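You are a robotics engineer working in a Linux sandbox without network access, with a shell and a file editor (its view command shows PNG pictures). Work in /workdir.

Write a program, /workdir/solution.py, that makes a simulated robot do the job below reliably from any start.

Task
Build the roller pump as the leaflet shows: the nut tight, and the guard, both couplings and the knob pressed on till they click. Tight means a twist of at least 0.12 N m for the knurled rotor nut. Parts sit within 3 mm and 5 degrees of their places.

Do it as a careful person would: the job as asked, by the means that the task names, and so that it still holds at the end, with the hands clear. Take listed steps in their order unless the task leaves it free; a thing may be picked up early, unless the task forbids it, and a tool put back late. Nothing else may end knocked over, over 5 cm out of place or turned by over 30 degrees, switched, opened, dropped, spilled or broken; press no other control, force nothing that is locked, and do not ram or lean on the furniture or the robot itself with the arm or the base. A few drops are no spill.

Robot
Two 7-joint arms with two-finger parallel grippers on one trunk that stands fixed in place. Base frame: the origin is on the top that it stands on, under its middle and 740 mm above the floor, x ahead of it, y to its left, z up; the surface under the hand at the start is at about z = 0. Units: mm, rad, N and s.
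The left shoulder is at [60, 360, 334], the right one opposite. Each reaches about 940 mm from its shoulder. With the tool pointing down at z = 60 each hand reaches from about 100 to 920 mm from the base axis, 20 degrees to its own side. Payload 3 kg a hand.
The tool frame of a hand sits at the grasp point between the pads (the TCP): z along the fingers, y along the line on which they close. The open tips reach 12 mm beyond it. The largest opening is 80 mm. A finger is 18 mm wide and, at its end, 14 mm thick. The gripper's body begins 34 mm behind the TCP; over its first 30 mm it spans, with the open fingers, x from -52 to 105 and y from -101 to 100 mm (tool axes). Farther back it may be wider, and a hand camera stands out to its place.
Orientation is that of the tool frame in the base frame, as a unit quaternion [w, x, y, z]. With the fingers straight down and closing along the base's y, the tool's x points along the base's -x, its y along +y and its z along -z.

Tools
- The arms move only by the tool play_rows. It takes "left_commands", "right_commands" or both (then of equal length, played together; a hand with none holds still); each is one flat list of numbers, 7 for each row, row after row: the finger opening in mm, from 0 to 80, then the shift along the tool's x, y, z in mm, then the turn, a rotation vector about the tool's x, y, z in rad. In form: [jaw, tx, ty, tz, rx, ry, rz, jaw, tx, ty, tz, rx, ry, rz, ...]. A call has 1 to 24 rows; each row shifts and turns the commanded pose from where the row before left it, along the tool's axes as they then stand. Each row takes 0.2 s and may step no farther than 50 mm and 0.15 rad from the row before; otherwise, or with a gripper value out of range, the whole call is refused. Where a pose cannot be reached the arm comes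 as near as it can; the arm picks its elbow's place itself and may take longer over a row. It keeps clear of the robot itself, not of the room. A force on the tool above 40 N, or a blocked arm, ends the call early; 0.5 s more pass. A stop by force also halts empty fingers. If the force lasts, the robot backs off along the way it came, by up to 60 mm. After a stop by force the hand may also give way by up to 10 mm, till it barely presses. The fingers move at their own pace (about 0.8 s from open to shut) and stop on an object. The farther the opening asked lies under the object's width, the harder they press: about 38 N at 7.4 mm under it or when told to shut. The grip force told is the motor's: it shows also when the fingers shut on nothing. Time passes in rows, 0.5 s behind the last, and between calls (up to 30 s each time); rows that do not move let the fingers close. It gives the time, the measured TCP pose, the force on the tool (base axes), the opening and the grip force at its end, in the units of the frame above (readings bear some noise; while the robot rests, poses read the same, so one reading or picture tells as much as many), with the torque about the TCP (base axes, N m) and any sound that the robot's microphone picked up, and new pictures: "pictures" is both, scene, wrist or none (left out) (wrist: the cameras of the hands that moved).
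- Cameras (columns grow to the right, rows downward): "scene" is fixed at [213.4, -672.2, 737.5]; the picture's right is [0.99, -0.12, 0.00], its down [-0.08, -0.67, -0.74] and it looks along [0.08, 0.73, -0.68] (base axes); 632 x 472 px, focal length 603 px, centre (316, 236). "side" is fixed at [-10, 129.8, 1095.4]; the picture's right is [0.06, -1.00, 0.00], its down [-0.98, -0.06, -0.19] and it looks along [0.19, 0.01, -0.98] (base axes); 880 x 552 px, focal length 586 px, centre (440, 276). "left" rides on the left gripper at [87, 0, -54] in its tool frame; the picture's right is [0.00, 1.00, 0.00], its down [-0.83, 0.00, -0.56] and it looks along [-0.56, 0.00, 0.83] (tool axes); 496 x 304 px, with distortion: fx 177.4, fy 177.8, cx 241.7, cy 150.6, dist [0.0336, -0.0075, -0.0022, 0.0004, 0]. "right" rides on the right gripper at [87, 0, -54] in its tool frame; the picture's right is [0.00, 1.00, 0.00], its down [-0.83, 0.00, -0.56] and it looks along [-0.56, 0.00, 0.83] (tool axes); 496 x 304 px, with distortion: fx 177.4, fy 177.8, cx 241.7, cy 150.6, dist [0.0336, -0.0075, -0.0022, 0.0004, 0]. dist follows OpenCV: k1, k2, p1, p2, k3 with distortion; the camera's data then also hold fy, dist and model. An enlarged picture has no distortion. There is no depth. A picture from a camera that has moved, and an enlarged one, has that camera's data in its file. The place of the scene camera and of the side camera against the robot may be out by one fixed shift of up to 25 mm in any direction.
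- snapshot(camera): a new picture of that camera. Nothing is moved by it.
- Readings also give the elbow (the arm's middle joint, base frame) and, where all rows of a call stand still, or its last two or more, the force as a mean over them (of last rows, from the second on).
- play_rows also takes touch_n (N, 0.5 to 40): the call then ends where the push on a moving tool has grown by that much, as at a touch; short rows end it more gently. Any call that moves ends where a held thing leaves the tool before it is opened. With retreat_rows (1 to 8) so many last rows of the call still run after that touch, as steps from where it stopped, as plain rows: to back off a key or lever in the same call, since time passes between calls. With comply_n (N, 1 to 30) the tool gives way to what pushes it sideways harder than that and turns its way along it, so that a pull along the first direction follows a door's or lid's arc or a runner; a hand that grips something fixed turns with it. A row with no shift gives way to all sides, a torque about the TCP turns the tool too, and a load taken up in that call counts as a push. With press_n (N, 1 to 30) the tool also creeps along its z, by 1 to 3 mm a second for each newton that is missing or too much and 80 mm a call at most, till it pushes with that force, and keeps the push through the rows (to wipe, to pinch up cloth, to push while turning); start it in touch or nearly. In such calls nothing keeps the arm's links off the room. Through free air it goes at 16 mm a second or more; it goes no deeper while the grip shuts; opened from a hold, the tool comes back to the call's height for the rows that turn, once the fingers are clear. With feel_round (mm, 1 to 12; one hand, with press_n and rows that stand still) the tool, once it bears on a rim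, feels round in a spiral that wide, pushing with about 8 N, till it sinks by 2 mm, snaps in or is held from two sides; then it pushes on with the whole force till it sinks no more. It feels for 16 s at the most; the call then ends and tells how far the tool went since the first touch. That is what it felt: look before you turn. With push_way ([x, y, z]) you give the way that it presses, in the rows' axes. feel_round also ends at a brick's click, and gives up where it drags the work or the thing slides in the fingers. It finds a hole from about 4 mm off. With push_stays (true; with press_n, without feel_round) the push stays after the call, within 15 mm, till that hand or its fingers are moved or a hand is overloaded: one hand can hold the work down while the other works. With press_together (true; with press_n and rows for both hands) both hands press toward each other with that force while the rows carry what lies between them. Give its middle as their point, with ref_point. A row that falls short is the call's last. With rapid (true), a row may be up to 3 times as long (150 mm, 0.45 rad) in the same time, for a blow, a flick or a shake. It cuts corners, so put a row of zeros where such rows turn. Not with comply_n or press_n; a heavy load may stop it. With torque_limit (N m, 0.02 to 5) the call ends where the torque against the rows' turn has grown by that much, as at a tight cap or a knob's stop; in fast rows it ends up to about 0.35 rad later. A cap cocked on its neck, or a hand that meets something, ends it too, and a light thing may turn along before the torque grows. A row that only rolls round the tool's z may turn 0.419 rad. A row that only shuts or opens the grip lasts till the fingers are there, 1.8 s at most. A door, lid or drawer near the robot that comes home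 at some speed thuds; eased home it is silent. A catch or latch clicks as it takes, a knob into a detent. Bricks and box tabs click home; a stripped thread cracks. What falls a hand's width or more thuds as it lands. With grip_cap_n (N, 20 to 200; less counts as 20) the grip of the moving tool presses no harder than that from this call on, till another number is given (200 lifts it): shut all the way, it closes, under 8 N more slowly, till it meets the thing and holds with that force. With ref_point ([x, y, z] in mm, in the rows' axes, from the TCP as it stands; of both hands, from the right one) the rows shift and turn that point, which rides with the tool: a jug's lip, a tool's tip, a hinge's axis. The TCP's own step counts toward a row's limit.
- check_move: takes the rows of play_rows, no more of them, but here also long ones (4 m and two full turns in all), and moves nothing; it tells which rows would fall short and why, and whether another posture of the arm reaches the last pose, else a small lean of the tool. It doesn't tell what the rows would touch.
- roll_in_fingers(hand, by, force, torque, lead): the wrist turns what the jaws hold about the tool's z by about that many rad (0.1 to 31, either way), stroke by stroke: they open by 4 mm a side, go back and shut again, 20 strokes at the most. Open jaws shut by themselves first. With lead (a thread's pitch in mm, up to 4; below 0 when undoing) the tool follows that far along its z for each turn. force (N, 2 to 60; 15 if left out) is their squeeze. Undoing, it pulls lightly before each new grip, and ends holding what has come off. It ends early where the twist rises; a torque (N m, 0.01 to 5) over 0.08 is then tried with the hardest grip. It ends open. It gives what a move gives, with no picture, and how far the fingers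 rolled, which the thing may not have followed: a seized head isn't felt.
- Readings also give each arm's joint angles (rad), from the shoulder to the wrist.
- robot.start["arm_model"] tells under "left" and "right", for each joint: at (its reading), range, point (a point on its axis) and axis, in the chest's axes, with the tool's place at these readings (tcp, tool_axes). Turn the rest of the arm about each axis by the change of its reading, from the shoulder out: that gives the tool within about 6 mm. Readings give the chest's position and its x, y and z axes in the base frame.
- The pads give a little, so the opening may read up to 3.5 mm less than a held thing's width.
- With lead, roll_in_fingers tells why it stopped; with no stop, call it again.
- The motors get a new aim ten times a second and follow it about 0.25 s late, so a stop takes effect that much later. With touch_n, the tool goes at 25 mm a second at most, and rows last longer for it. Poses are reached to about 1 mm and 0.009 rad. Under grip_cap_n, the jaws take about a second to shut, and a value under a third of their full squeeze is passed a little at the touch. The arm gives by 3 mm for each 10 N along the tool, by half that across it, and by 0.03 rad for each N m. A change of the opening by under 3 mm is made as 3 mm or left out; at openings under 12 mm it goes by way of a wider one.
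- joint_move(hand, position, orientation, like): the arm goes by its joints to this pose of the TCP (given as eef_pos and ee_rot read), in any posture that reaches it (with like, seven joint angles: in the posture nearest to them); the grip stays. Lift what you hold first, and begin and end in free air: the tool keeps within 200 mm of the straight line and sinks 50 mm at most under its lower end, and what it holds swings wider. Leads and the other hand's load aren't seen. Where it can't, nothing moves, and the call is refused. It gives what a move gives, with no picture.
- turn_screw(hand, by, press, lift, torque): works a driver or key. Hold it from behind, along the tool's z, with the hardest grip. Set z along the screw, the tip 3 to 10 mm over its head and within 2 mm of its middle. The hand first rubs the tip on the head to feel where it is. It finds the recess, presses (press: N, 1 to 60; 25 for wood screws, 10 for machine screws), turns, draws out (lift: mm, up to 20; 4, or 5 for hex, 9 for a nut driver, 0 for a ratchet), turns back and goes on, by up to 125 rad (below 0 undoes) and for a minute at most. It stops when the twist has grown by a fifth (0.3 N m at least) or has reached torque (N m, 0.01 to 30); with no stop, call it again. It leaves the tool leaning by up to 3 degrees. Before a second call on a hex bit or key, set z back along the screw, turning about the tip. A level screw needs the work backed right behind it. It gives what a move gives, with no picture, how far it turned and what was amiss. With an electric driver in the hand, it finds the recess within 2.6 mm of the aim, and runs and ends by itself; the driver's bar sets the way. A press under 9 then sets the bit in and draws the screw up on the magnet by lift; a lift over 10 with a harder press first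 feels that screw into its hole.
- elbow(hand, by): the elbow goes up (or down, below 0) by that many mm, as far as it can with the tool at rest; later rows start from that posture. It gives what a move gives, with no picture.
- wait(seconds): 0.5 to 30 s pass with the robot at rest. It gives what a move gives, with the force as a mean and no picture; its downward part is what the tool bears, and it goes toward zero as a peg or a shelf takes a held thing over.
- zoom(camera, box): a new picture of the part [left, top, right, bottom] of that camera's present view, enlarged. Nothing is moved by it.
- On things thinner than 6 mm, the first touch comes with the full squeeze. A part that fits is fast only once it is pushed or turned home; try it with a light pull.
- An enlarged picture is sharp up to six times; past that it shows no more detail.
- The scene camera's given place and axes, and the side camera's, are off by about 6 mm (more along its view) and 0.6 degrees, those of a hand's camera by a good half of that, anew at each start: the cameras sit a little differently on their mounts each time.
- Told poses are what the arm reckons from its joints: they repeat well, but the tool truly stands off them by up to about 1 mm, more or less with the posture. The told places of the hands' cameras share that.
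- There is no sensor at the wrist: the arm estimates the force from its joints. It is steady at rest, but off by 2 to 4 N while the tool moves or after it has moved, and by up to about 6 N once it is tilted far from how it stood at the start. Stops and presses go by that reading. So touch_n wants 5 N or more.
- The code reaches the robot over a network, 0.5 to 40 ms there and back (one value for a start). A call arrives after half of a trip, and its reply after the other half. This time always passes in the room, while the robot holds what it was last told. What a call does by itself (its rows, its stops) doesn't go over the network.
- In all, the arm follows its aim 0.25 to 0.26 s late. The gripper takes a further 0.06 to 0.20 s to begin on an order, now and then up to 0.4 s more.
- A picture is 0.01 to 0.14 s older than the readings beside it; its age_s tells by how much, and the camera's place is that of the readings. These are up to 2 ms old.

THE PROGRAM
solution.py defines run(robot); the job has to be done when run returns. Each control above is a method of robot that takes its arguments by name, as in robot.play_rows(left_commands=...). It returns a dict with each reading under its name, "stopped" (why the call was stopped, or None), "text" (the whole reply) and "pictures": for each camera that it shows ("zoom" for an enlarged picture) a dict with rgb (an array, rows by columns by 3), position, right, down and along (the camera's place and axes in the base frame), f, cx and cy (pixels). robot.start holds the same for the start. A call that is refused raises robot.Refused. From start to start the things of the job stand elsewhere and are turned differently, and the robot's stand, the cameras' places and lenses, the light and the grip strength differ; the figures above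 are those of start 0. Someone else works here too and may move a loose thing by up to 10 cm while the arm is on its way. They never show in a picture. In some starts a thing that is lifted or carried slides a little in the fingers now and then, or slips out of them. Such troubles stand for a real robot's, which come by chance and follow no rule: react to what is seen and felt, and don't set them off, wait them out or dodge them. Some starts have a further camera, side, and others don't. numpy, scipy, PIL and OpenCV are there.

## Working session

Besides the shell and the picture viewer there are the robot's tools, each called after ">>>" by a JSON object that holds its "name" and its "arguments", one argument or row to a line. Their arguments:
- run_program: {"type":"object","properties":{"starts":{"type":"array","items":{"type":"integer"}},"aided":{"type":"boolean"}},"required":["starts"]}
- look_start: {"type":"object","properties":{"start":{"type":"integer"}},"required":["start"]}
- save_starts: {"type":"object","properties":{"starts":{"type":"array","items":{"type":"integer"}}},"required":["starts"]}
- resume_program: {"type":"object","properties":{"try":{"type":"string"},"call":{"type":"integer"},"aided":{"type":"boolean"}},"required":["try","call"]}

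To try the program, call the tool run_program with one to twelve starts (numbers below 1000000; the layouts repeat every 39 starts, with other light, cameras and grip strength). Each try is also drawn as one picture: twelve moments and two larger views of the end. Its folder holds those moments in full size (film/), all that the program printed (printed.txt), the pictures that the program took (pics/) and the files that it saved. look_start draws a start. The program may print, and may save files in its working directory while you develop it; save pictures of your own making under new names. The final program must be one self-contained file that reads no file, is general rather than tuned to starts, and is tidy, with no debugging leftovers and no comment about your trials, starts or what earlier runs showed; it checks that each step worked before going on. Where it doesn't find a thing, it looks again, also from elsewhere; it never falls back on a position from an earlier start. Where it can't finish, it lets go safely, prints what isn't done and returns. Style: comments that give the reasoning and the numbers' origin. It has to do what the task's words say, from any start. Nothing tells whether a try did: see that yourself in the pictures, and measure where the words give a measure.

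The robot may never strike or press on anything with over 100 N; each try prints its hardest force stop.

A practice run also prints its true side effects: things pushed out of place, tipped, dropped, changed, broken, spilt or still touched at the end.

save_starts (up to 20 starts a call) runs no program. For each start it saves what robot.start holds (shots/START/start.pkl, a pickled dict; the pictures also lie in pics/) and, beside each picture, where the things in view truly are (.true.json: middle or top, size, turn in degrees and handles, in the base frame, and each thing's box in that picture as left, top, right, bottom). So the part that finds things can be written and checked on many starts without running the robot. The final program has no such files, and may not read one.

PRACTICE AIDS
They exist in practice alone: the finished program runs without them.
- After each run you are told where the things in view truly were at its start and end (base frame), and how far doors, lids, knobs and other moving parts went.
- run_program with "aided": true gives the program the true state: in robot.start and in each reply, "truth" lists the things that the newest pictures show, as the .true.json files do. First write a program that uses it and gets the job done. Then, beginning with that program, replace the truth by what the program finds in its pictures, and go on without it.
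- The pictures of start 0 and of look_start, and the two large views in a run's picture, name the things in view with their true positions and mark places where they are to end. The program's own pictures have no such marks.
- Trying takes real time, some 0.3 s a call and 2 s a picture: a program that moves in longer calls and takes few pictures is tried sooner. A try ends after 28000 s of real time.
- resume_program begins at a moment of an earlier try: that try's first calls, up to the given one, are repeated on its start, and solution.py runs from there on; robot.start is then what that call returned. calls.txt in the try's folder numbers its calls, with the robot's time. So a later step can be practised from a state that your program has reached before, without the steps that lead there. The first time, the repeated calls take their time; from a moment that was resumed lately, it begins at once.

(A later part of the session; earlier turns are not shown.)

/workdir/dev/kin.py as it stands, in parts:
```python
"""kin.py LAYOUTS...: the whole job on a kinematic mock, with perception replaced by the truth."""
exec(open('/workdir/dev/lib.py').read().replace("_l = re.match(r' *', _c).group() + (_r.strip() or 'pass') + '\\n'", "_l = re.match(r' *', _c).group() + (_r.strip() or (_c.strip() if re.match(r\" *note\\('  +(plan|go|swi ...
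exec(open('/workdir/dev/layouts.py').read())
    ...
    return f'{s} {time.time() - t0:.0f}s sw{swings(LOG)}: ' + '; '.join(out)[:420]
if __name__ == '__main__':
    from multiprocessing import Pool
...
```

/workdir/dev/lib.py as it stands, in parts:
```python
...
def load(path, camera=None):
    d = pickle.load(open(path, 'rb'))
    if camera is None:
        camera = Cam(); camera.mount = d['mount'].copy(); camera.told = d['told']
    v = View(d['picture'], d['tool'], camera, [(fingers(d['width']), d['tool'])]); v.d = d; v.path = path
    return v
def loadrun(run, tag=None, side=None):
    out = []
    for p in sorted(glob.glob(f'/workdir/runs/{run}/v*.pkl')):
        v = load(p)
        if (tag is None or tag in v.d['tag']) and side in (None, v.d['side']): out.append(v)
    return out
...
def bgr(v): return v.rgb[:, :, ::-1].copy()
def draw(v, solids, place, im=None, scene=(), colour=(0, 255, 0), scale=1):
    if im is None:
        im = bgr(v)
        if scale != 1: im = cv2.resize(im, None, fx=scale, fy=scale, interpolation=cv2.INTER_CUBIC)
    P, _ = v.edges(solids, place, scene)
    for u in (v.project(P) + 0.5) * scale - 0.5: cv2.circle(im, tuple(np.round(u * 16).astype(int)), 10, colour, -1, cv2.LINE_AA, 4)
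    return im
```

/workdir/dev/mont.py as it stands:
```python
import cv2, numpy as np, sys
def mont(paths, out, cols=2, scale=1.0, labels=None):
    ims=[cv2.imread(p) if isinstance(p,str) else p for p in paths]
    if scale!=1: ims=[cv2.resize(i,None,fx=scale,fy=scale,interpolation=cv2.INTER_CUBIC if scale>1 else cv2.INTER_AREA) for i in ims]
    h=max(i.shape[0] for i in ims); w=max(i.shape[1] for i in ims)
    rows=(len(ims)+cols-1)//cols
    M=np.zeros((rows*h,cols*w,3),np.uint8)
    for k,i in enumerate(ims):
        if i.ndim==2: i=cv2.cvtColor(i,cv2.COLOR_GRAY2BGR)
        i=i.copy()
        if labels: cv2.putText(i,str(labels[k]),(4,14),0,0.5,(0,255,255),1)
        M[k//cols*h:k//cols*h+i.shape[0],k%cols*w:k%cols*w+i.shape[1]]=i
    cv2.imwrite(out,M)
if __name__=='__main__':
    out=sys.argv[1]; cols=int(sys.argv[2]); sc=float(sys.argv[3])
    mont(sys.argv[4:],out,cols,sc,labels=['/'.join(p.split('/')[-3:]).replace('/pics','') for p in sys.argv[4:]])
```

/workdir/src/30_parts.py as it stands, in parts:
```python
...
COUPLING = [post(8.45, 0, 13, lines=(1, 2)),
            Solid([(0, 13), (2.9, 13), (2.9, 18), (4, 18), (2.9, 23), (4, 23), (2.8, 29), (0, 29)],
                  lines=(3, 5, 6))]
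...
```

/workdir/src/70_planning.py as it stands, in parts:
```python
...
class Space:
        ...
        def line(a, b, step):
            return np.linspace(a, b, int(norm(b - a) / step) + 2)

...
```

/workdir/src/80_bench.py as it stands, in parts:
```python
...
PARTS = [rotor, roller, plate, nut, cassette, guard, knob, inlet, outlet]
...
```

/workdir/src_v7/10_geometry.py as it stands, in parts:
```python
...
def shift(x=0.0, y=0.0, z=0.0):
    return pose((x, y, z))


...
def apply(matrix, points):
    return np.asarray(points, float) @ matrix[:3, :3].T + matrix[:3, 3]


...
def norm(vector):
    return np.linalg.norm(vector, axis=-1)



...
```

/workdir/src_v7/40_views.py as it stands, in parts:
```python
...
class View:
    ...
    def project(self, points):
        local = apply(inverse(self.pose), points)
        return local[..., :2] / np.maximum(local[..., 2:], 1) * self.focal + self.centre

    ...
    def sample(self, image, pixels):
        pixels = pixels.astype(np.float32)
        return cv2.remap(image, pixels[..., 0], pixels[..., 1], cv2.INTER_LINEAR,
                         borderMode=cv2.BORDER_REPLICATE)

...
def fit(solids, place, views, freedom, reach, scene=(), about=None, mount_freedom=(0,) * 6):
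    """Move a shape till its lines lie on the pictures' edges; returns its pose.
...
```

>>> {"name": "run_program", "arguments": {
  "starts": [49,52,56,60,61,63,65,66,67,68]
}}

```text
start 49: the program ran to its end; ended at 1074 s after 710 calls; force stops 0; side effects: none; picture: runs/048_start49/film.png
truly, at the start (base frame, mm): pump rotor middle [280.0, 346.0, 16.0], turned 101.0 degrees; nylon roller middle [367.0, 210.0, 9.0], turned 116.0 degrees; nylon roller middle [95.0, 121.0, 9.0], turned -148.0 degrees; nylon roller middle [153.0, 242.0, 9.0], turned -40.0 degrees; nylon roller middle [317.0, 233.0, 9.0], turned -83.0 degrees; rotor plate middle [189.0, 416.0, 4.0], turned 16.0 degrees; hose cassette middle [402.0, 33.0, 25.0], turned -93.0 degrees; knurled rotor nut middle [399.0, 380.0, 7.0], turned -86.0 degrees; rotor guard middle [146.0, -163.0, 12.0], turned 156.0 degrees; inlet coupling middle [314.0, -42.0, 9.0], turned -115.0 degrees; outlet coupling middle [323.0, 87.0, 9.0], turned -95.0 degrees; speed knob middle [181.0, -44.0, 9.0], turned 8.0 degrees; pump leaflet middle [569.0, 100.0, 133.0], turned -90.0 degrees; thumb nut middle [310.0, 605.0, 9.0], turned 90.0 degrees; reading knob middle [385.0, 690.0, 9.0], turned 90.0 degrees; thumb nut middle [310.0, 670.0, 9.0], turned 90.0 degrees
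truly, at the end (base frame, mm): pump rotor middle [225.0, 122.0, 64.0], turned 0.0 degrees; nylon roller middle [242.0, 105.0, 65.0], turned 160.0 degrees; nylon roller middle [209.0, 105.0, 65.0], turned 48.0 degrees; nylon roller middle [209.0, 139.0, 65.0], turned -116.0 degrees; nylon roller middle [242.0, 139.0, 65.0], turned 50.0 degrees; rotor plate middle [226.0, 122.0, 78.0], turned 90.0 degrees; hose cassette middle [225.0, 108.0, 71.0], turned -90.0 degrees; knurled rotor nut middle [225.0, 122.0, 90.0], turned 140.0 degrees; rotor guard middle [225.0, 121.0, 93.0], turned -174.0 degrees; inlet coupling middle [210.0, 60.0, 103.0], turned 52.0 degrees; outlet coupling middle [241.0, 60.0, 103.0], turned -17.0 degrees; speed knob middle [189.0, 28.0, 57.0], turned 54.0 degrees; main board middle [225.0, 725.0, 25.0], turned -90.0 degrees; white sample box inner wall middle [190.0, -782.0, 2.0], turned to -0.0 degrees (shut 90.0, open 0.0); white sample box wall top middle [190.0, -814.0, 2.0], turned to -0.0 degrees (shut 90.0, open 0.0); battery pack middle [320.0, 740.0, 11.0], turned -85.0 degrees
truly, parts that move: white sample box inner wall turns from 90 (shut) to 0 (open) degrees: -0 at the start, -0 to -0 on the way, -0 at the end; white sample box wall top turns from 90 (shut) to 0 (open) degrees: -0 at the start, -0 to -0 on the way, -0 at the end

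start 52: the program ran to its end; ended at 721 s after 451 calls; force stops 2, the hardest at 42 N; side effects: none; picture: runs/048_start52/film.png
truly, at the start (base frame, mm): pump rotor middle [151.0, -1.0, 16.0], turned 77.0 degrees; nylon roller middle [290.0, 214.0, 9.0], turned 98.0 degrees; nylon roller middle [143.0, 171.0, 9.0], turned -78.0 degrees; nylon roller middle [250.0, 199.0, 9.0], turned 11.0 degrees; nylon roller middle [461.0, 256.0, 9.0], turned 67.0 degrees; rotor plate middle [454.0, 135.0, 4.0], turned 85.0 degrees; hose cassette middle [431.0, -20.0, 25.0], turned 107.0 degrees; knurled rotor nut middle [373.0, 200.0, 7.0], turned -29.0 degrees; rotor guard middle [139.0, -114.0, 12.0], turned -154.0 degrees; inlet coupling middle [294.0, -142.0, 9.0], turned -36.0 degrees; outlet coupling middle [229.0, -246.0, 9.0], turned -104.0 degrees; speed knob middle [420.0, -256.0, 9.0], turned -19.0 degrees; pump leaflet middle [621.0, 5.0, 133.0], turned -91.0 degrees
truly, at the end (base frame, mm): pump rotor middle [275.0, 72.0, 64.0], turned -1.0 degrees; nylon roller middle [259.0, 89.0, 65.0], turned -6.0 degrees; nylon roller middle [293.0, 89.0, 65.0], turned -124.0 degrees; nylon roller middle [259.0, 55.0, 65.0], turned 176.0 degrees; nylon roller middle [292.0, 54.0, 65.0], turned -115.0 degrees; rotor plate middle [276.0, 71.0, 78.0], turned 0.0 degrees; hose cassette middle [275.0, 58.0, 71.0], turned -90.0 degrees; knurled rotor nut middle [275.0, 72.0, 90.0], turned -75.0 degrees; rotor guard middle [275.0, 71.0, 93.0], turned -153.0 degrees; inlet coupling middle [260.0, 10.0, 102.0], turned -135.0 degrees; outlet coupling middle [291.0, 10.0, 102.0], turned -91.0 degrees; speed knob middle [239.0, -22.0, 57.0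], turned -4.0 degrees; pond sample flask middle [190.0, -705.0, 9.0], turned -86.0 degrees; filtered sample flask middle [290.0, -705.0, 9.0], turned -95.0 degrees; main board middle [275.0, 675.0, 25.0], turned -90.0 degrees; white sample box inner wall middle [240.0, -832.0, 2.0], turned to -0.0 degrees (shut 90.0, open 0.0)
truly, parts that move: white sample box inner wall turns from 90 (shut) to 0 (open) degrees: -0 at the start, -0 to -0 on the way, -0 at the end

start 56: the program ran to its end; ended at 955 s after 627 calls; force stops 0; side effects: none; picture: runs/048_start56/film.png
truly, at the start (base frame, mm): pump rotor middle [240.0, 307.0, 16.0], turned -176.0 degrees; nylon roller middle [434.0, 144.0, 9.0], turned 57.0 degrees; nylon roller middle [480.0, 264.0, 9.0], turned 120.0 degrees; nylon roller middle [423.0, 208.0, 9.0], turned 179.0 degrees; nylon roller middle [328.0, -117.0, 9.0], turned 102.0 degrees; rotor plate middle [332.0, 151.0, 4.0], turned -38.0 degrees; hose cassette middle [380.0, 7.0, 25.0], turned 94.0 degrees; knurled rotor nut middle [180.0, 166.0, 7.0], turned 47.0 degrees; rotor guard middle [208.0, -182.0, 12.0], turned 56.0 degrees; inlet coupling middle [318.0, -178.0, 9.0], turned -148.0 degrees; outlet coupling middle [401.0, -143.0, 9.0], turned -76.0 degrees; speed knob middle [336.0, -261.0, 9.0], turned -171.0 degrees; pump leaflet middle [569.0, 0.0, 133.0], turned -90.0 degrees; thumb nut middle [310.0, 505.0, 9.0], turned 90.0 degrees; reading knob middle [385.0, 590.0, 9.0], turned 90.0 degrees; thumb nut middle [310.0, 570.0, 9.0], turned 90.0 degrees
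truly, at the end (base frame, mm): pump rotor middle [225.0, 22.0, 64.0], turned 92.0 degrees; nylon roller middle [241.0, 39.0, 65.0], turned -78.0 degrees; nylon roller middle [209.0, 4.0, 65.0], turned 15.0 degrees; nylon roller middle [242.0, 6.0, 65.0], turned -30.0 degrees; nylon roller middle [208.0, 38.0, 65.0], turned -15.0 degrees; rotor plate middle [225.0, 21.0, 78.0], turned 1.0 degrees; hose cassette middle [225.0, 8.0, 71.0], turned -90.0 degrees; knurled rotor nut middle [225.0, 22.0, 90.0], turned 19.0 degrees; rotor guard middle [225.0, 21.0, 93.0], turned 56.0 degrees; inlet coupling middle [318.0, -178.0, 9.0], turned -148.0 degrees; outlet coupling middle [241.0, -41.0, 102.0], turned -94.0 degrees; speed knob middle [189.0, -72.0, 57.0], turned -157.0 degrees; filtered sample flask middle [240.0, -755.0, 9.0], turned -95.0 degrees; meter chassis middle [225.0, 800.0, 32.0], turned -90.0 degrees; pond sample flask middle [140.0, -755.0, 9.0], turned -86.0 degrees; meter cover middle [355.0, 800.0, 23.0], turned -90.0 degrees
truly, parts that move: white sample box inner wall turns from 90 (shut) to 0 (open) degrees: -0 at the start, -0 to -0 on the way, -0 at the end; white sample box wall top turns from 90 (shut) to 0 (open) degrees: -0 at the start, -0 to -0 on the way, -0 at the end
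Trying again: the outlet coupling is not on its seat.
Stopped, since no outlet coupling was found that could be taken. Not fitted: outlet coupling, inlet coupling.

start 60: the program ran to its end; ended at 966 s after 620 calls; force stops 0; side effects: none; picture: runs/048_start60/film.png
truly, at the start (base frame, mm): pump rotor middle [100.0, 116.0, 16.0], turned -2.0 degrees; nylon roller middle [153.0, 266.0, 9.0], turned -158.0 degrees; nylon roller middle [289.0, 323.0, 9.0], turned -21.0 degrees; nylon roller middle [385.0, 332.0, 9.0], turned 122.0 degrees; nylon roller middle [386.0, -79.0, 9.0], turned -163.0 degrees; rotor plate middle [179.0, 151.0, 4.0], turned -137.0 degrees; hose cassette middle [389.0, 208.0, 25.0], turned 79.0 degrees; knurled rotor nut middle [220.0, 376.0, 7.0], turned 84.0 degrees; rotor guard middle [223.0, -213.0, 12.0], turned 1.0 degrees; inlet coupling middle [438.0, -273.0, 9.0], turned -147.0 degrees; outlet coupling middle [451.0, -128.0, 9.0], turned -145.0 degrees; speed knob middle [321.0, -115.0, 9.0], turned -54.0 degrees; pump leaflet middle [611.0, 89.0, 133.0], turned -91.0 degrees; thumb nut middle [360.0, 555.0, 9.0], turned 90.0 degrees; thumb nut middle [360.0, 620.0, 9.0], turned 90.0 degrees; display module middle [275.0, 585.0, 7.0], turned -90.0 degrees
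truly, at the end (base frame, mm): pump rotor middle [275.0, 72.0, 64.0], turned -179.0 degrees; nylon roller middle [292.0, 56.0, 65.0], turned -66.0 degrees; nylon roller middle [258.0, 89.0, 65.0], turned 24.0 degrees; nylon roller middle [292.0, 89.0, 65.0], turned -117.0 degrees; nylon roller middle [258.0, 55.0, 65.0], turned 153.0 degrees; rotor plate middle [275.0, 73.0, 78.0], turned 0.0 degrees; hose cassette middle [275.0, 58.0, 71.0], turned -89.0 degrees; knurled rotor nut middle [275.0, 72.0, 90.0], turned 39.0 degrees; rotor guard middle [274.0, 71.0, 93.0], turned 31.0 degrees; inlet coupling middle [260.0, 10.0, 103.0], turned 72.0 degrees; outlet coupling middle [291.0, 10.0, 102.0], turned -29.0 degrees; speed knob middle [239.0, -22.0, 57.0], turned -39.0 degrees; pond sample flask middle [190.0, -705.0, 9.0], turned -86.0 degrees; filtered sample flask middle [290.0, -705.0, 9.0], turned -95.0 degrees; white sample box inner wall middle [240.0, -832.0, 2.0], turned to -0.0 degrees (shut 90.0, open 0.0); main board middle [275.0, 675.0, 25.0], turned -90.0 degrees
truly, parts that move: white sample box inner wall turns from 90 (shut) to 0 (open) degrees: -0 at the start, -0 to -0 on the way, -0 at the end; white sample box front wall turns from 90 (shut) to 0 (open) degrees: -0 at the start, -0 to -0 on the way, -0 at the end
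Trying again: the inlet coupling slipped out of the fingers.
Trying again: the inlet coupling slipped out of the fingers.

start 61: the program ran to its end; ended at 1095 s after 712 calls; force stops 1, the hardest at 40 N; side effects: none; picture: runs/048_start61/film.png
truly, at the start (base frame, mm): pump rotor middle [129.0, 128.0, 16.0], turned 14.0 degrees; nylon roller middle [300.0, 288.0, 9.0], turned 57.0 degrees; nylon roller middle [289.0, 338.0, 9.0], turned -64.0 degrees; nylon roller middle [354.0, 305.0, 9.0], turned 22.0 degrees; nylon roller middle [397.0, 34.0, 9.0], turned -46.0 degrees; rotor plate middle [430.0, 411.0, 4.0], turned 40.0 degrees; hose cassette middle [401.0, 187.0, 25.0], turned 97.0 degrees; knurled rotor nut middle [238.0, 361.0, 7.0], turned -89.0 degrees; rotor guard middle [115.0, -119.0, 12.0], turned -179.0 degrees; inlet coupling middle [391.0, -306.0, 9.0], turned -171.0 degrees; outlet coupling middle [378.0, -28.0, 9.0], turned -45.0 degrees; speed knob middle [361.0, -97.0, 9.0], turned -126.0 degrees; pump leaflet middle [622.0, 34.0, 133.0], turned -91.0 degrees; thumb nut middle [360.0, 555.0, 9.0], turned 90.0 degrees; reading knob middle [435.0, 640.0, 9.0], turned 90.0 degrees; thumb nut middle [360.0, 620.0, 9.0], turned 90.0 degrees
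truly, at the end (base frame, mm): pump rotor middle [275.0, 72.0, 64.0], turned 1.0 degrees; nylon roller middle [293.0, 55.0, 65.0], turned -104.0 degrees; nylon roller middle [258.0, 88.0, 65.0], turned -16.0 degrees; nylon roller middle [259.0, 55.0, 65.0], turned -36.0 degrees; nylon roller middle [292.0, 89.0, 65.0], turned -26.0 degrees; rotor plate middle [276.0, 72.0, 78.0], turned 2.0 degrees; hose cassette middle [275.0, 58.0, 71.0], turned -90.0 degrees; knurled rotor nut middle [275.0, 72.0, 90.0], turned -133.0 degrees; rotor guard middle [275.0, 71.0, 93.0], turned -178.0 degrees; inlet coupling middle [263.0, 13.0, 106.0], turned -153.0 degrees; outlet coupling middle [291.0, 10.0, 102.0], turned -29.0 degrees; speed knob middle [239.0, -22.0, 57.0], turned -111.0 degrees; pond sample flask middle [190.0, -705.0, 9.0], turned -86.0 degrees; filtered sample flask middle [290.0, -705.0, 9.0], turned -95.0 degrees; white sample box inner wall middle [240.0, -832.0, 2.0], turned to -0.0 degrees (shut 90.0, open 0.0); main board middle [275.0, 675.0, 25.0], turned -90.0 degrees
truly, parts that move: white sample box inner wall turns from 90 (shut) to 0 (open) degrees: -0 at the start, -0 to -0 on the way, -0 at the end; white sample box wall top turns from 90 (shut) to 0 (open) degrees: -0 at the start, -0 to -0 on the way, -0 at the end; white sample box right front ear turns from 90 (shut) to 0 (open) degrees: -0 at the start, -0 to -0 on the way, -0 at the end
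Trying again: the rotor slipped out of the fingers.
Trying again: the roller could not be carried to its place.
Trying again: the roller slipped out of the fingers.
Trying again: the inlet coupling is not on its seat.
Stopped, since no inlet coupling was found that could be taken. Not fitted: inlet coupling.

start 63: the program ran to its end; ended at 906 s after 569 calls; force stops 6, the hardest at 40 N; side effects: none; picture: runs/048_start63/film.png
truly, at the start (base frame, mm): pump rotor middle [135.0, 185.0, 16.0], turned -165.0 degrees; nylon roller middle [289.0, 125.0, 9.0], turned 17.0 degrees; nylon roller middle [281.0, 232.0, 9.0], turned 31.0 degrees; nylon roller middle [209.0, 124.0, 9.0], turned 100.0 degrees; nylon roller middle [236.0, 82.0, 9.0], turned -64.0 degrees; rotor plate middle [374.0, 75.0, 4.0], turned -20.0 degrees; hose cassette middle [395.0, -64.0, 25.0], turned -89.0 degrees; knurled rotor nut middle [194.0, 330.0, 7.0], turned -84.0 degrees; rotor guard middle [340.0, -201.0, 12.0], turned 80.0 degrees; inlet coupling middle [363.0, -379.0, 9.0], turned 77.0 degrees; outlet coupling middle [262.0, -353.0, 9.0], turned -27.0 degrees; speed knob middle [420.0, -295.0, 9.0], turned -103.0 degrees; pump leaflet middle [563.0, -61.0, 133.0], turned -90.0 degrees
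truly, at the end (base frame, mm): pump rotor middle [225.0, -28.0, 64.0], turned 90.0 degrees; nylon roller middle [242.0, -11.0, 65.0], turned 137.0 degrees; nylon roller middle [208.0, -45.0, 65.0], turned -30.0 degrees; nylon roller middle [209.0, -11.0, 65.0], turned -38.0 degrees; nylon roller middle [242.0, -44.0, 65.0], turned -170.0 degrees; rotor plate middle [226.0, -27.0, 78.0], turned 90.0 degrees; hose cassette middle [225.0, -41.0, 71.0], turned -90.0 degrees; knurled rotor nut middle [225.0, -28.0, 90.0], turned -168.0 degrees; rotor guard middle [225.0, -28.0, 93.0], turned 64.0 degrees; inlet coupling middle [210.0, -89.0, 102.0], turned -150.0 degrees; outlet coupling middle [240.0, -89.0, 102.0], turned -31.0 degrees; speed knob middle [189.0, -122.0, 57.0], turned -74.0 degrees; filtered sample flask middle [240.0, -805.0, 9.0], turned -95.0 degrees; meter cover middle [355.0, 750.0, 23.0], turned -90.0 degrees; pond sample flask middle [140.0, -805.0, 9.0], turned -86.0 degrees; main board middle [225.0, 575.0, 25.0], turned -90.0 degrees
truly, parts that move: white sample box inner wall turns from 90 (shut) to 0 (open) degrees: -0 at the start, -0 to -0 on the way, -0 at the end
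Trying again: the rotor is not where it was seen.
The nut is not home yet.

start 65: the program ran to its end; ended at 854 s after 525 calls; force stops 0; side effects: none; picture: runs/048_start65/film.png
truly, at the start (base frame, mm): pump rotor middle [146.0, -54.0, 16.0], turned -99.0 degrees; nylon roller middle [299.0, 260.0, 9.0], turned -92.0 degrees; nylon roller middle [212.0, 348.0, 9.0], turned 148.0 degrees; nylon roller middle [146.0, 27.0, 9.0], turned -83.0 degrees; nylon roller middle [352.0, 155.0, 9.0], turned -72.0 degrees; rotor plate middle [387.0, 254.0, 4.0], turned -2.0 degrees; hose cassette middle [436.0, -79.0, 25.0], turned 93.0 degrees; knurled rotor nut middle [273.0, 134.0, 7.0], turned -19.0 degrees; rotor guard middle [115.0, -189.0, 12.0], turned -59.0 degrees; inlet coupling middle [423.0, -237.0, 9.0], turned -94.0 degrees; outlet coupling middle [489.0, -364.0, 9.0], turned 21.0 degrees; speed knob middle [365.0, -299.0, 9.0], turned -26.0 degrees; pump leaflet middle [622.0, -48.0, 133.0], turned -88.0 degrees
truly, at the end (base frame, mm): pump rotor middle [275.0, -28.0, 64.0], turned 0.0 degrees; nylon roller middle [258.0, -12.0, 65.0], turned -46.0 degrees; nylon roller middle [292.0, -11.0, 65.0], turned -150.0 degrees; nylon roller middle [259.0, -45.0, 65.0], turned 123.0 degrees; nylon roller middle [292.0, -45.0, 65.0], turned -43.0 degrees; rotor plate middle [276.0, -28.0, 78.0], turned -90.0 degrees; hose cassette middle [275.0, -42.0, 71.0], turned -90.0 degrees; knurled rotor nut middle [275.0, -28.0, 90.0], turned -3.0 degrees; rotor guard middle [275.0, -29.0, 93.0], turned -74.0 degrees; inlet coupling middle [260.0, -90.0, 103.0], turned -164.0 degrees; outlet coupling middle [291.0, -90.0, 102.0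], turned -59.0 degrees; speed knob middle [239.0, -122.0, 57.0], turned -11.0 degrees; pond sample flask middle [190.0, -805.0, 9.0], turned -86.0 degrees; filtered sample flask middle [290.0, -805.0, 9.0], turned -95.0 degrees; meter cover middle [405.0, 750.0, 23.0], turned -90.0 degrees; optics block middle [286.0, 920.0, 10.0], turned -90.0 degrees
truly, parts that move: white sample box inner wall turns from 90 (shut) to 0 (open) degrees: -0 at the start, -0 to -0 on the way, -0 at the end

start 66: the program ran to its end; ended at 843 s after 515 calls; force stops 1, the hardest at 42 N; side effects: none; picture: runs/048_start66/film.png
truly, at the start (base frame, mm): pump rotor middle [196.0, 268.0, 16.0], turned 166.0 degrees; nylon roller middle [452.0, 225.0, 9.0], turned -101.0 degrees; nylon roller middle [293.0, 211.0, 9.0], turned 44.0 degrees; nylon roller middle [411.0, 248.0, 9.0], turned -30.0 degrees; nylon roller middle [400.0, 401.0, 9.0], turned -104.0 degrees; rotor plate middle [193.0, 142.0, 4.0], turned -77.0 degrees; hose cassette middle [441.0, -62.0, 25.0], turned -107.0 degrees; knurled rotor nut middle [444.0, 322.0, 7.0], turned -62.0 degrees; rotor guard middle [269.0, -286.0, 12.0], turned 159.0 degrees; inlet coupling middle [328.0, -103.0, 9.0], turned 54.0 degrees; outlet coupling middle [261.0, -149.0, 9.0], turned 139.0 degrees; speed knob middle [439.0, -239.0, 9.0], turned 58.0 degrees; pump leaflet middle [627.0, -17.0, 133.0], turned -90.0 degrees; thumb nut middle [360.0, 505.0, 9.0], turned 90.0 degrees; reading knob middle [435.0, 590.0, 9.0], turned 90.0 degrees; thumb nut middle [360.0, 570.0, 9.0], turned 90.0 degrees
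truly, at the end (base frame, mm): pump rotor middle [275.0, 22.0, 64.0], turned 90.0 degrees; nylon roller middle [259.0, 39.0, 65.0], turned -101.0 degrees; nylon roller middle [259.0, 5.0, 65.0], turned -17.0 degrees; nylon roller middle [292.0, 39.0, 65.0], turned -119.0 degrees; nylon roller middle [292.0, 5.0, 65.0], turned 97.0 degrees; rotor plate middle [276.0, 22.0, 78.0], turned 0.0 degrees; hose cassette middle [274.0, 8.0, 71.0], turned -89.0 degrees; knurled rotor nut middle [275.0, 22.0, 90.0], turned -106.0 degrees; rotor guard middle [274.0, 21.0, 93.0], turned 159.0 degrees; inlet coupling middle [260.0, -40.0, 103.0], turned -139.0 degrees; outlet coupling middle [291.0, -39.0, 102.0], turned -90.0 degrees; speed knob middle [239.0, -72.0, 57.0], turned 73.0 degrees; pond sample flask middle [190.0, -755.0, 9.0], turned -86.0 degrees; filtered sample flask middle [290.0, -755.0, 9.0], turned -95.0 degrees; meter chassis middle [275.0, 800.0, 32.0], turned -90.0 degrees; white sample box inner wall middle [240.0, -882.0, 2.0], turned to -0.0 degrees (shut 90.0, open 0.0)
truly, parts that move: white sample box inner wall turns from 90 (shut) to 0 (open) degrees: -0 at the start, -0 to -0 on the way, -0 at the end; white sample box wall top turns from 90 (shut) to 0 (open) degrees: -0 at the start, -0 to -0 on the way, -0 at the end

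start 67: the program ran to its end; ended at 846 s after 544 calls; force stops 0; side effects: none; picture: runs/048_start67/film.png
truly, at the start (base frame, mm): pump rotor middle [438.0, 159.0, 16.0], turned -79.0 degrees; nylon roller middle [462.0, -48.0, 9.0], turned -86.0 degrees; nylon roller middle [373.0, -88.0, 9.0], turned -57.0 degrees; nylon roller middle [269.0, 108.0, 9.0], turned 113.0 degrees; nylon roller middle [385.0, 329.0, 9.0], turned -91.0 degrees; rotor plate middle [197.0, 237.0, 4.0], turned 43.0 degrees; hose cassette middle [377.0, 16.0, 25.0], turned -97.0 degrees; knurled rotor nut middle [163.0, -56.0, 7.0], turned 168.0 degrees; rotor guard middle [296.0, -375.0, 12.0], turned -10.0 degrees; inlet coupling middle [211.0, 89.0, 9.0], turned 2.0 degrees; outlet coupling middle [376.0, -190.0, 9.0], turned 111.0 degrees; speed knob middle [524.0, -411.0, 9.0], turned 83.0 degrees; pump leaflet middle [603.0, 39.0, 133.0], turned -86.0 degrees; thumb nut middle [360.0, 455.0, 9.0], turned 90.0 degrees; reading knob middle [435.0, 540.0, 9.0], turned 90.0 degrees; thumb nut middle [360.0, 520.0, 9.0], turned 90.0 degrees
truly, at the end (base frame, mm): pump rotor middle [275.0, -28.0, 64.0], turned 0.0 degrees; nylon roller middle [292.0, -45.0, 65.0], turned 63.0 degrees; nylon roller middle [258.0, -11.0, 65.0], turned -56.0 degrees; nylon roller middle [292.0, -11.0, 65.0], turned -128.0 degrees; nylon roller middle [258.0, -45.0, 65.0], turned -153.0 degrees; rotor plate middle [274.0, -27.0, 78.0], turned 0.0 degrees; hose cassette middle [275.0, -42.0, 71.0], turned -90.0 degrees; knurled rotor nut middle [275.0, -28.0, 90.0], turned 48.0 degrees; rotor guard middle [275.0, -29.0, 93.0], turned -24.0 degrees; inlet coupling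 middle [259.0, -90.0, 102.0], turned -176.0 degrees; outlet coupling middle [290.0, -90.0, 102.0], turned -45.0 degrees; speed knob middle [239.0, -122.0, 57.0], turned 124.0 degrees; pond sample flask middle [190.0, -805.0, 9.0], turned -86.0 degrees; meter chassis middle [275.0, 750.0, 32.0], turned -90.0 degrees; filtered sample flask middle [290.0, -805.0, 9.0], turned -95.0 degrees; meter cover middle [405.0, 750.0, 23.0], turned -90.0 degrees
Trying again: the inlet coupling sits badly in the fingers.

start 68: the program ran to its end; ended at 995 s after 633 calls; force stops 0; side effects: none; picture: runs/048_start68/film.png
truly, at the start (base frame, mm): pump rotor middle [145.0, -110.0, 16.0], turned 48.0 degrees; nylon roller middle [451.0, 37.0, 9.0], turned -103.0 degrees; nylon roller middle [417.0, -2.0, 9.0], turned -179.0 degrees; nylon roller middle [321.0, 79.0, 9.0], turned 162.0 degrees; nylon roller middle [158.0, 108.0, 9.0], turned 173.0 degrees; rotor plate middle [190.0, 16.0, 4.0], turned 172.0 degrees; hose cassette middle [443.0, -127.0, 25.0], turned -73.0 degrees; knurled rotor nut middle [275.0, 190.0, 7.0], turned -125.0 degrees; rotor guard middle [357.0, -305.0, 12.0], turned -133.0 degrees; inlet coupling middle [294.0, 16.0, 9.0], turned 160.0 degrees; outlet coupling middle [366.0, -477.0, 9.0], turned -131.0 degrees; speed knob middle [267.0, -427.0, 9.0], turned 88.0 degrees; pump leaflet middle [623.0, -128.0, 133.0], turned -89.0 degrees
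truly, at the end (base frame, mm): pump rotor middle [275.0, -128.0, 64.0], turned 89.0 degrees; nylon roller middle [258.0, -111.0, 65.0], turned 10.0 degrees; nylon roller middle [258.0, -145.0, 65.0], turned 85.0 degrees; nylon roller middle [291.0, -145.0, 65.0], turned 76.0 degrees; nylon roller middle [292.0, -112.0, 65.0], turned -65.0 degrees; rotor plate middle [275.0, -128.0, 78.0], turned 180.0 degrees; hose cassette middle [275.0, -142.0, 71.0], turned -90.0 degrees; knurled rotor nut middle [275.0, -128.0, 90.0], turned -152.0 degrees; rotor guard middle [275.0, -129.0, 93.0], turned -127.0 degrees; inlet coupling middle [260.0, -190.0, 102.0], turned 37.0 degrees; outlet coupling middle [291.0, -189.0, 102.0], turned -40.0 degrees; speed knob middle [239.0, -222.0, 57.0], turned 180.0 degrees; pond sample flask middle [190.0, -905.0, 9.0], turned -86.0 degrees; filtered sample flask middle [290.0, -905.0, 9.0], turned -95.0 degrees
Trying again: the knob slipped out of the fingers.
```

```bash
cd /workdir; n=$(grep -n "outlet coupling$" runs/048_start56/log.txt | head -1 | cut -d: -f1); tail -n +$n runs/048_start56/log.txt | grep -v "swing\|  go " | head -60 | cut -c1-200
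```

```text
[1313s v87] outlet coupling
[1313s v87]   plan none 0
[1313s v87]   plan none 0
[1316s v87]   plan right 6.12 6.16 [ 399.5  -142.75    8.3 ] [ 432.44 -267.4     8.62] 25.54 3.00 0.00
[1338s v88]   hover [ 1.37 -0.31  0.  ] 0.72
[1342s v89]   down [ 0.12 -0.18  0.44] [0.73, 0.71] [ 0.56  0.06 -0.  ]
[1344s v89]   gripped 19.10 [-0.09  0.48  0.47  2.57 -0.98  0.25 -1.1 ]
[1365s v89] outlet coupling
[1407s v99] loose inl317,-177L:0.57 out418,-272L:0.43
[1408s v99]   plan left 7.60 7.85 [ 418.21 -272.42    8.3 ] [239.75 -39.56  86.63] 17 0.45 1.12
[1435s v100]   hover [-1.74 -1.08  0.  ] 0.73
[1441s v101]   down [-0.17  0.13  0.08] [0.67, 0.7] [ 0.27 -0.79 -0.22]
[1442s v101]   gripped 15.80 [ 1.34  1.03 -0.27  1.36 -0.31  0.79  1.81]
[1454s v102]   measure 26.90 held [0.12 0.02 0.19] -0.09 0.37
[1454s v102]   host [ 0.04 -0.85 -0.03] 0.02 0.02 0.73
[1460s v103]   measure 14.40 held [-0.01 -0.02  0.  ] -0.07 0.38
[1460s v103]   host [ 0.09 -0.17 -0.02] 0.01 0.03 0.73
[1466s v103]     #507 play_rows [241.7, -48.3, 107.8] stop 5 (left hand): touch
[1466s v103]   passed 8.40 [0.18 0.24 7.27] [0.5 0.7 4. ]
[1468s v103]     push 107.70 106.80 [0.28 1.22 6.69]
[1470s v103]     push 107.60 105.80 [-0.01  1.87  9.83]
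[1474s v103]     push 107.50 104.80 [-0.3   2.45 12.95]
[1476s v103]     push 107.30 103.80 [-0.44  2.84 15.54]
[1480s v103]     push 107.00 102.80 [-0.57  3.14 15.74]
[1483s v103]     push 105.40 101.80 [-0.97  5.02 14.31]
[1487s v103]     push 104.30 100.80 [-1.31  4.11 14.84]
[1489s v103]     push 104.10 99.80 [-2.32  6.14 15.81]
[1492s v103]     push 103.40 98.80 [-2.25  4.21 18.28]
[1495s v103]     #517 play_rows [242.1, -48.0, 100.5] heard: snap
[1495s v103]     push 100.50 97.80 [-2.35  5.44 13.13]
[1504s v104]   check [-0.07 -0.2  -1.05] 0.33 True
[1522s v107]   check again 0.32
[1522s v107]   MISHAP the outlet coupling is not on its seat
[1524s v107] outlet coupling
[1557s v117] loose inl316,-176L:0.57
[1604s v127] loose inl318,-177L:0.58
[1640s v137] loose inl318,-177L:0.58
[1682s v147] loose inl318,-177L:0.58
```

```bash
cd /workdir && n=$(grep -n "inlet coupling$" runs/048_start61/log.txt | head -1 | cut -d: -f1); tail -n +$n runs/048_start61/log.txt | grep -v "swing\|  go " | head -70 | cut -c1-220
```

```text
[1642s v116] inlet coupling
[1643s v116]   plan left 7.48 8.76 [ 390.53 -306.34    8.3 ] [259.65  11.25  86.98] 17 0.25 1.32
[1653s v117]   hover [0.87 1.01 0.  ] 0.74
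[1659s v118]   down [-0.28 -0.22  0.33] [0.7, 0.71] [-0.02 -0.28 -0.04]
[1661s v118]   gripped 16.00 [ 1.33  1.05 -0.25  1.33 -0.04  0.73  1.42]
[1679s v119]   measure 26.60 held [ 1.76  0.04 -0.92] -3.54 0.44
[1679s v119]   host [-0.34 -0.77 -0.02] -0.03 -0.03 0.42
[1684s v120]   measure 14.50 held [ 0.04 -0.01  0.05] 0.00 0.49
[1684s v120]   host [-0.14 -0.7  -0.05] -0.00 -0.03 0.55
[1689s v120]     #574 play_rows [254.3, 5.4, 107.7] stop 3 (left hand): touch
[1689s v120]   passed 8.40 [ 0.32  0.3  10.24] [ 1.4  1.1 -0.8]
[1692s v120]     push 107.70 106.70 [1.03 1.49 2.85]
[1695s v120]     push 107.70 105.70 [0.64 1.95 6.5 ]
[1699s v120]     push 107.60 104.70 [ 0.4   2.15 10.11]
[1701s v120]     push 107.30 103.70 [ 0.37  2.53 13.21]
[1704s v120]     push 106.80 102.70 [ 0.15  4.8  13.88]
[1707s v120]     push 106.90 101.70 [ 1.54  4.65 14.81]
[1711s v120]     push 105.60 100.70 [ 2.29  6.6  16.32]
[1713s v120]     push 104.50 99.70 [ 2.39  6.47 16.55]
[1716s v120]     push 102.80 98.70 [ 2.82  6.2  15.09]
[1720s v120]     #584 play_rows [255.5, 6.5, 102.2] stop 4 (left hand): the force on the tool passed its limit at 40 N (the readings are from after the stop)
[1720s v120]     push 102.20 102.20 [ 0.83  6.01 14.41]
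[1724s v120]     #586 play_rows [255.4, 5.7, 101.7] stop 3 (left hand): touch
[1728s v120]     push 101.60 100.70 [0.55 0.63 2.47]
[1733s v120]     push 101.60 99.70 [0.21 1.03 5.73]
[1736s v120]     push 101.30 98.70 [-1.1   2.34  9.38]
[1740s v120]     push 101.10 97.70 [-1.27  3.07 12.51]
[1743s v120]     push 101.10 96.70 [-1.2   3.03 12.65]
[1746s v120]     push 101.10 95.70 [-1.84  3.82 16.82]
[1748s v120]     push 101.00 94.70 [-3.43  2.06 20.05]
[1752s v120]     push 100.90 93.70 [-3.86  2.47 23.4 ]
[1755s v120]     push 99.40 92.70 [-2.98  3.32 24.17]
[1758s v120]     push 98.40 91.70 [-1.71  3.61 25.1 ]
[1760s v120]     push 97.70 90.70 [-3.76  5.69 25.26]
[1763s v120]     push 97.70 89.70 [-2.95  3.88 27.37]
[1766s v120]     push 97.60 88.70 [-3.3   4.28 30.53]
[1769s v120]     push 97.60 87.70 [-3.77  4.8  34.02]
[1773s v120]   pressed [ 1.65 -0.5   0.43] [-3.   3.1  4. ]
[1781s v121]   check [-0.02  0.27 -0.88] 0.18 False
[1804s v124]   check again 0.18
[1804s v124]   MISHAP the inlet coupling is not on its seat
[1806s v124] inlet coupling
[1833s v134] loose
[1872s v144] loose
[1911s v154] loose
[1948s v164] loose
```

```bash
cd /workdir && export OMP_NUM_THREADS=1 && cat > /tmp/v1.py <<'EOF'
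exec(open('/workdir/dev/lib.py').read())
def show(run, nums, out, scale=1, cols=3):
    ims=[]
    for n in nums:
        v=load(f'runs/{run}/v{n:03d}.pkl'); d=v.d; im=None
        tag=d['tag']; kind={k.name:k for k in PARTS}.get(tag.split(' ',1)[-1])
        im=bgr(v)
        if scale!=1: im=cv2.resize(im,None,fx=scale,fy=scale,interpolation=cv2.INTER_CUBIC)
        if kind and tag.startswith('gate'): im=draw(v,kind.solids,v.tool@d['hold'],im,scale=scale)
        elif kind: im=draw(v,kind.solids,d['place'],im,scale=scale)
        cv2.putText(im,f'{n} {tag}',(5,15),0,0.5,(255,255,255),1); ims.append(im)
    h=max(i.shape[0] for i in ims); w=max(i.shape[1] for i in ims)
    M=np.zeros((h*((len(ims)+cols-1)//cols),w*cols,3),np.uint8)
    for k,i in enumerate(ims): M[k//cols*h:k//cols*h+i.shape[0],k%cols*w:k%cols*w+i.shape[1]]=i
    cv2.imwrite(out,M)
if __name__=='__main__':
    show(sys.argv[1],[int(a) for a in sys.argv[2:]],'/tmp/show.png')
EOF
cp /tmp/v1.py dev/show.py; python3 dev/show.py 048_start56 101 102 103 104 105 106 && cp /tmp/show.png /tmp/show56.png && python3 dev/show.py 048_start61 118 119 120 121 122 123
```

```text
(no output)
```

View /tmp/show56.png

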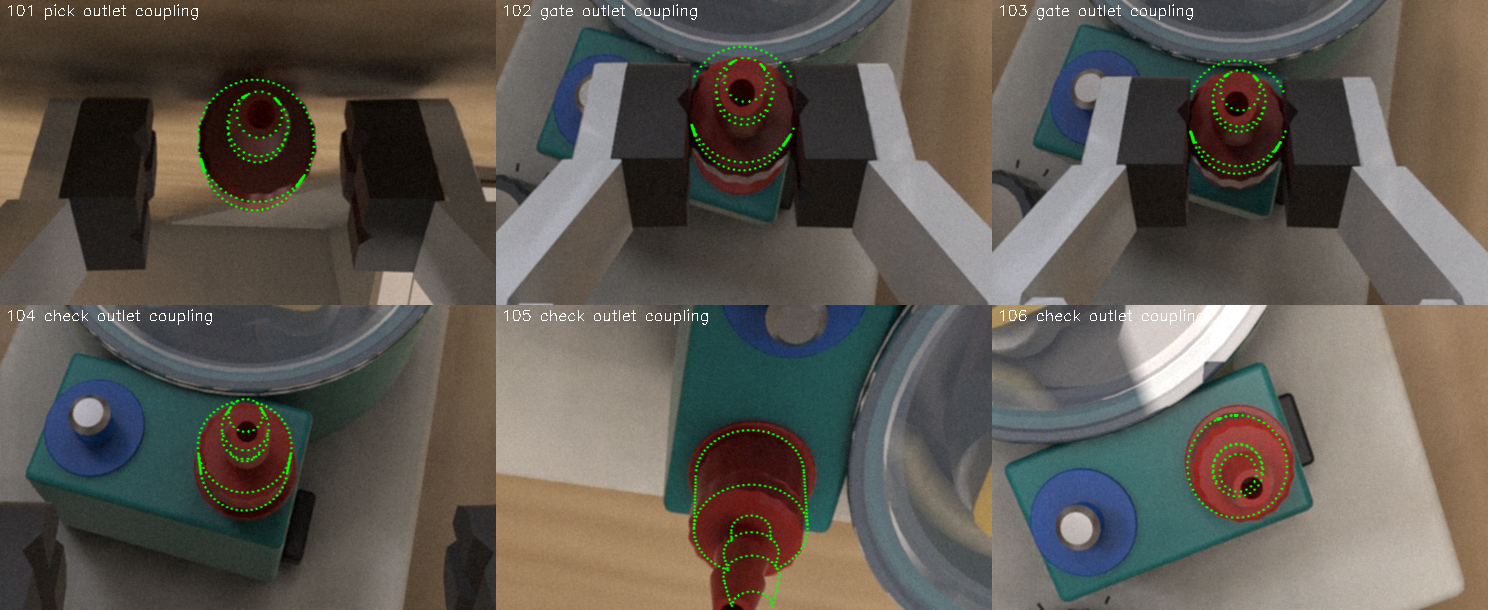

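View /tmp/show.png

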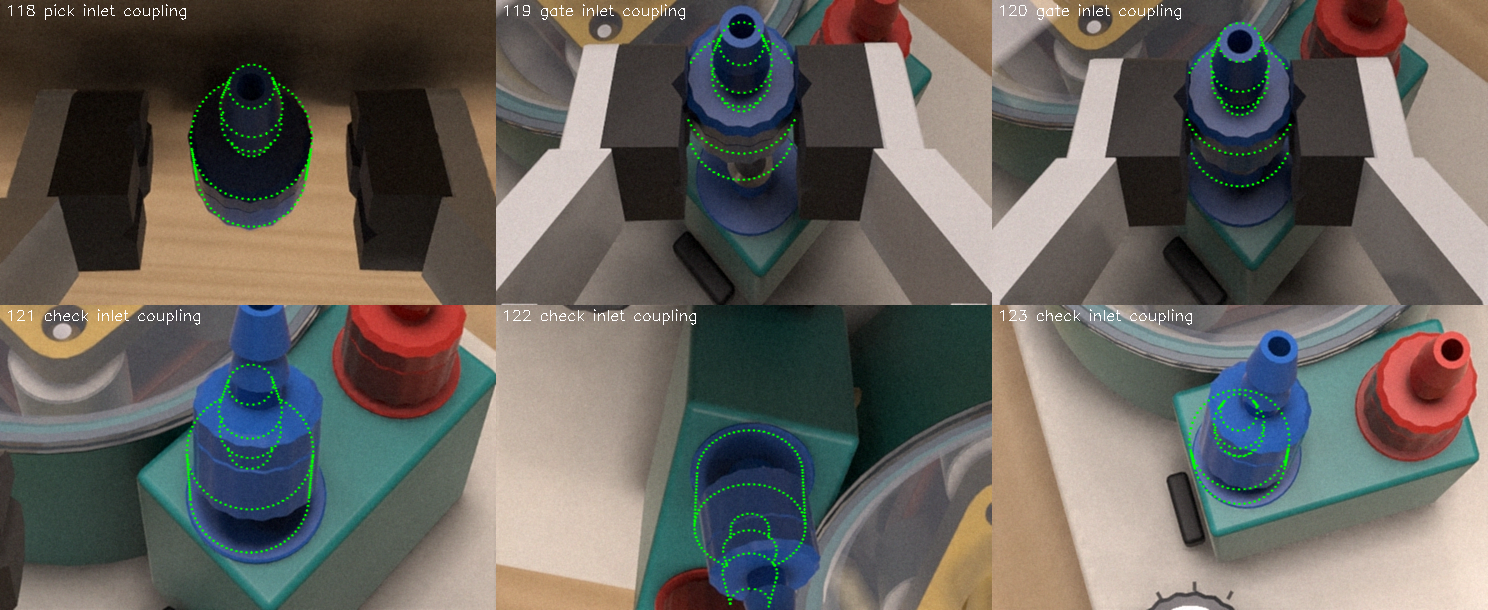

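```bash
cd /workdir && export OMP_NUM_THREADS=1 && cat > /tmp/t17.py <<'EOF'
exec(open('/workdir/dev/lib.py').read())
# side-on views of lying couplings + in-hand views
out=[]
for run in sorted(glob.glob('runs/04[78]_*')):
    for v in loadrun(run[5:],'coupling'):
        if v.d['tag'].startswith('pick'):
            P=v.d['place']; ray=v.eye-apply(P,(0,0,14)); c=abs(ray@P[:3,2])/norm(ray)
            out.append((c,norm(ray),v.path,v.d['tag']))
out.sort()
for o in out[:12]: print(o)
ims=[]
for c,d,p,t in [o for o in out if o[1]<130][:4]:
    v=load(p); u=v.project(apply(v.d['place'],(0,0,14))).astype(int); im=bgr(v); g=((im/255.)**0.6*255).astype(np.uint8)
    g=cv2.getRectSubPix(g,(230,230),tuple(map(float,u))); ims.append(cv2.resize(g,None,fx=2,fy=2,interpolation=cv2.INTER_CUBIC))
cv2.imwrite('/tmp/show.png',np.hstack(ims[:3]))
EOF
python3 /tmp/t17.py
```

```text
(np.float64(0.008123955321356817), np.float64(121.27191483231658), '/workdir/runs/047_start55/v111.pkl', 'pick outlet coupling')
(np.float64(0.02051871012433214), np.float64(119.76429212210091), '/workdir/runs/047_start64/v125.pkl', 'pick outlet coupling')
(np.float64(0.02566813876256978), np.float64(176.68780045219071), '/workdir/runs/048_start49/v134.pkl', 'pick outlet coupling')
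(np.float64(0.06748273497926703), np.float64(163.50718109990416), '/workdir/runs/048_start66/v081.pkl', 'pick inlet coupling')
(np.float64(0.08258639110661589), np.float64(166.69416364090708), '/workdir/runs/048_start63/v100.pkl', 'pick outlet coupling')
(np.float64(0.08516931757737732), np.float64(176.76000117192407), '/workdir/runs/048_start49/v139.pkl', 'pick inlet coupling')
(np.float64(0.09031099185248953), np.float64(179.6953531795625), '/workdir/runs/047_start64/v153.pkl', 'pick inlet coupling')
(np.float64(0.09044437976145468), np.float64(108.70248139212805), '/workdir/runs/048_start66/v082.pkl', 'pick inlet coupling')
(np.float64(0.09451159110973127), np.float64(174.40851639690948), '/workdir/runs/048_start68/v088.pkl', 'pick outlet coupling')
(np.float64(0.09455030151777538), np.float64(174.64983775129554), '/workdir/runs/048_start61/v112.pkl', 'pick outlet coupling')
(np.float64(0.10150315048128161), np.float64(182.49933323490407), '/workdir/runs/047_start55/v122.pkl', 'pick outlet coupling')
(np.float64(0.10377024787905054), np.float64(172.5368278951958), '/workdir/runs/048_start60/v100.pkl', 'pick outlet coupling')
```

View /tmp/show.png

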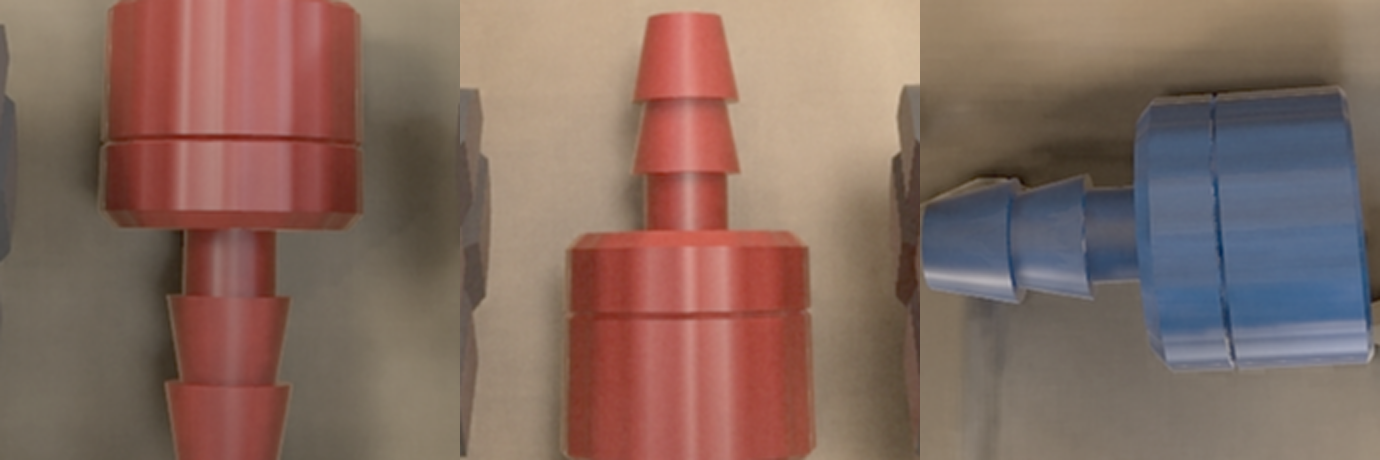

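```bash
cd /workdir && export OMP_NUM_THREADS=1 && cat > /tmp/t18.py <<'EOF'
exec(open('/workdir/dev/lib.py').read())
ims=[]
for p in ['047_start55/v111','047_start64/v125','048_start66/v082']:
    v=load('runs/'+p+'.pkl'); P=v.d['place']
    P=fit(COUPLING,P,[v],(1,1,0,0,0,0.05),1.5,about=shift(*apply(P,(0,0,14))))
    ax=P[:3,2]; ray=v.eye-apply(P,(0,0,14)); side=np.cross(ax,ray); side/=norm(side)
    S=20; r,z=np.meshgrid(np.arange(-12*S,12*S)/S,np.arange(34*S,-5*S,-1)/S)
    pts=P[:3,3]+r[...,None]*side+z[...,None]*ax
    im=v.sample(np.ascontiguousarray(bgr(v)),v.project(pts)); im=((im/255.)**0.6*255).astype(np.uint8)
    for s in COUPLING:
        for sg in (-1,1): cv2.polylines(im,[np.int32([((12+sg*a)*S,(34-b)*S) for a,b in s.profile])],False,(0,255,0),1)
    for k in range(-4,34,2): cv2.putText(im,str(k),(2,(34-k)*S+4),0,0.4,(255,255,255)); cv2.line(im,(25,(34-k)*S),(45,(34-k)*S),(255,255,255))
    ims.append(im)
cv2.imwrite('/tmp/show.png',np.hstack(ims))
EOF
python3 /tmp/t18.py
```

```text
(no output)
```

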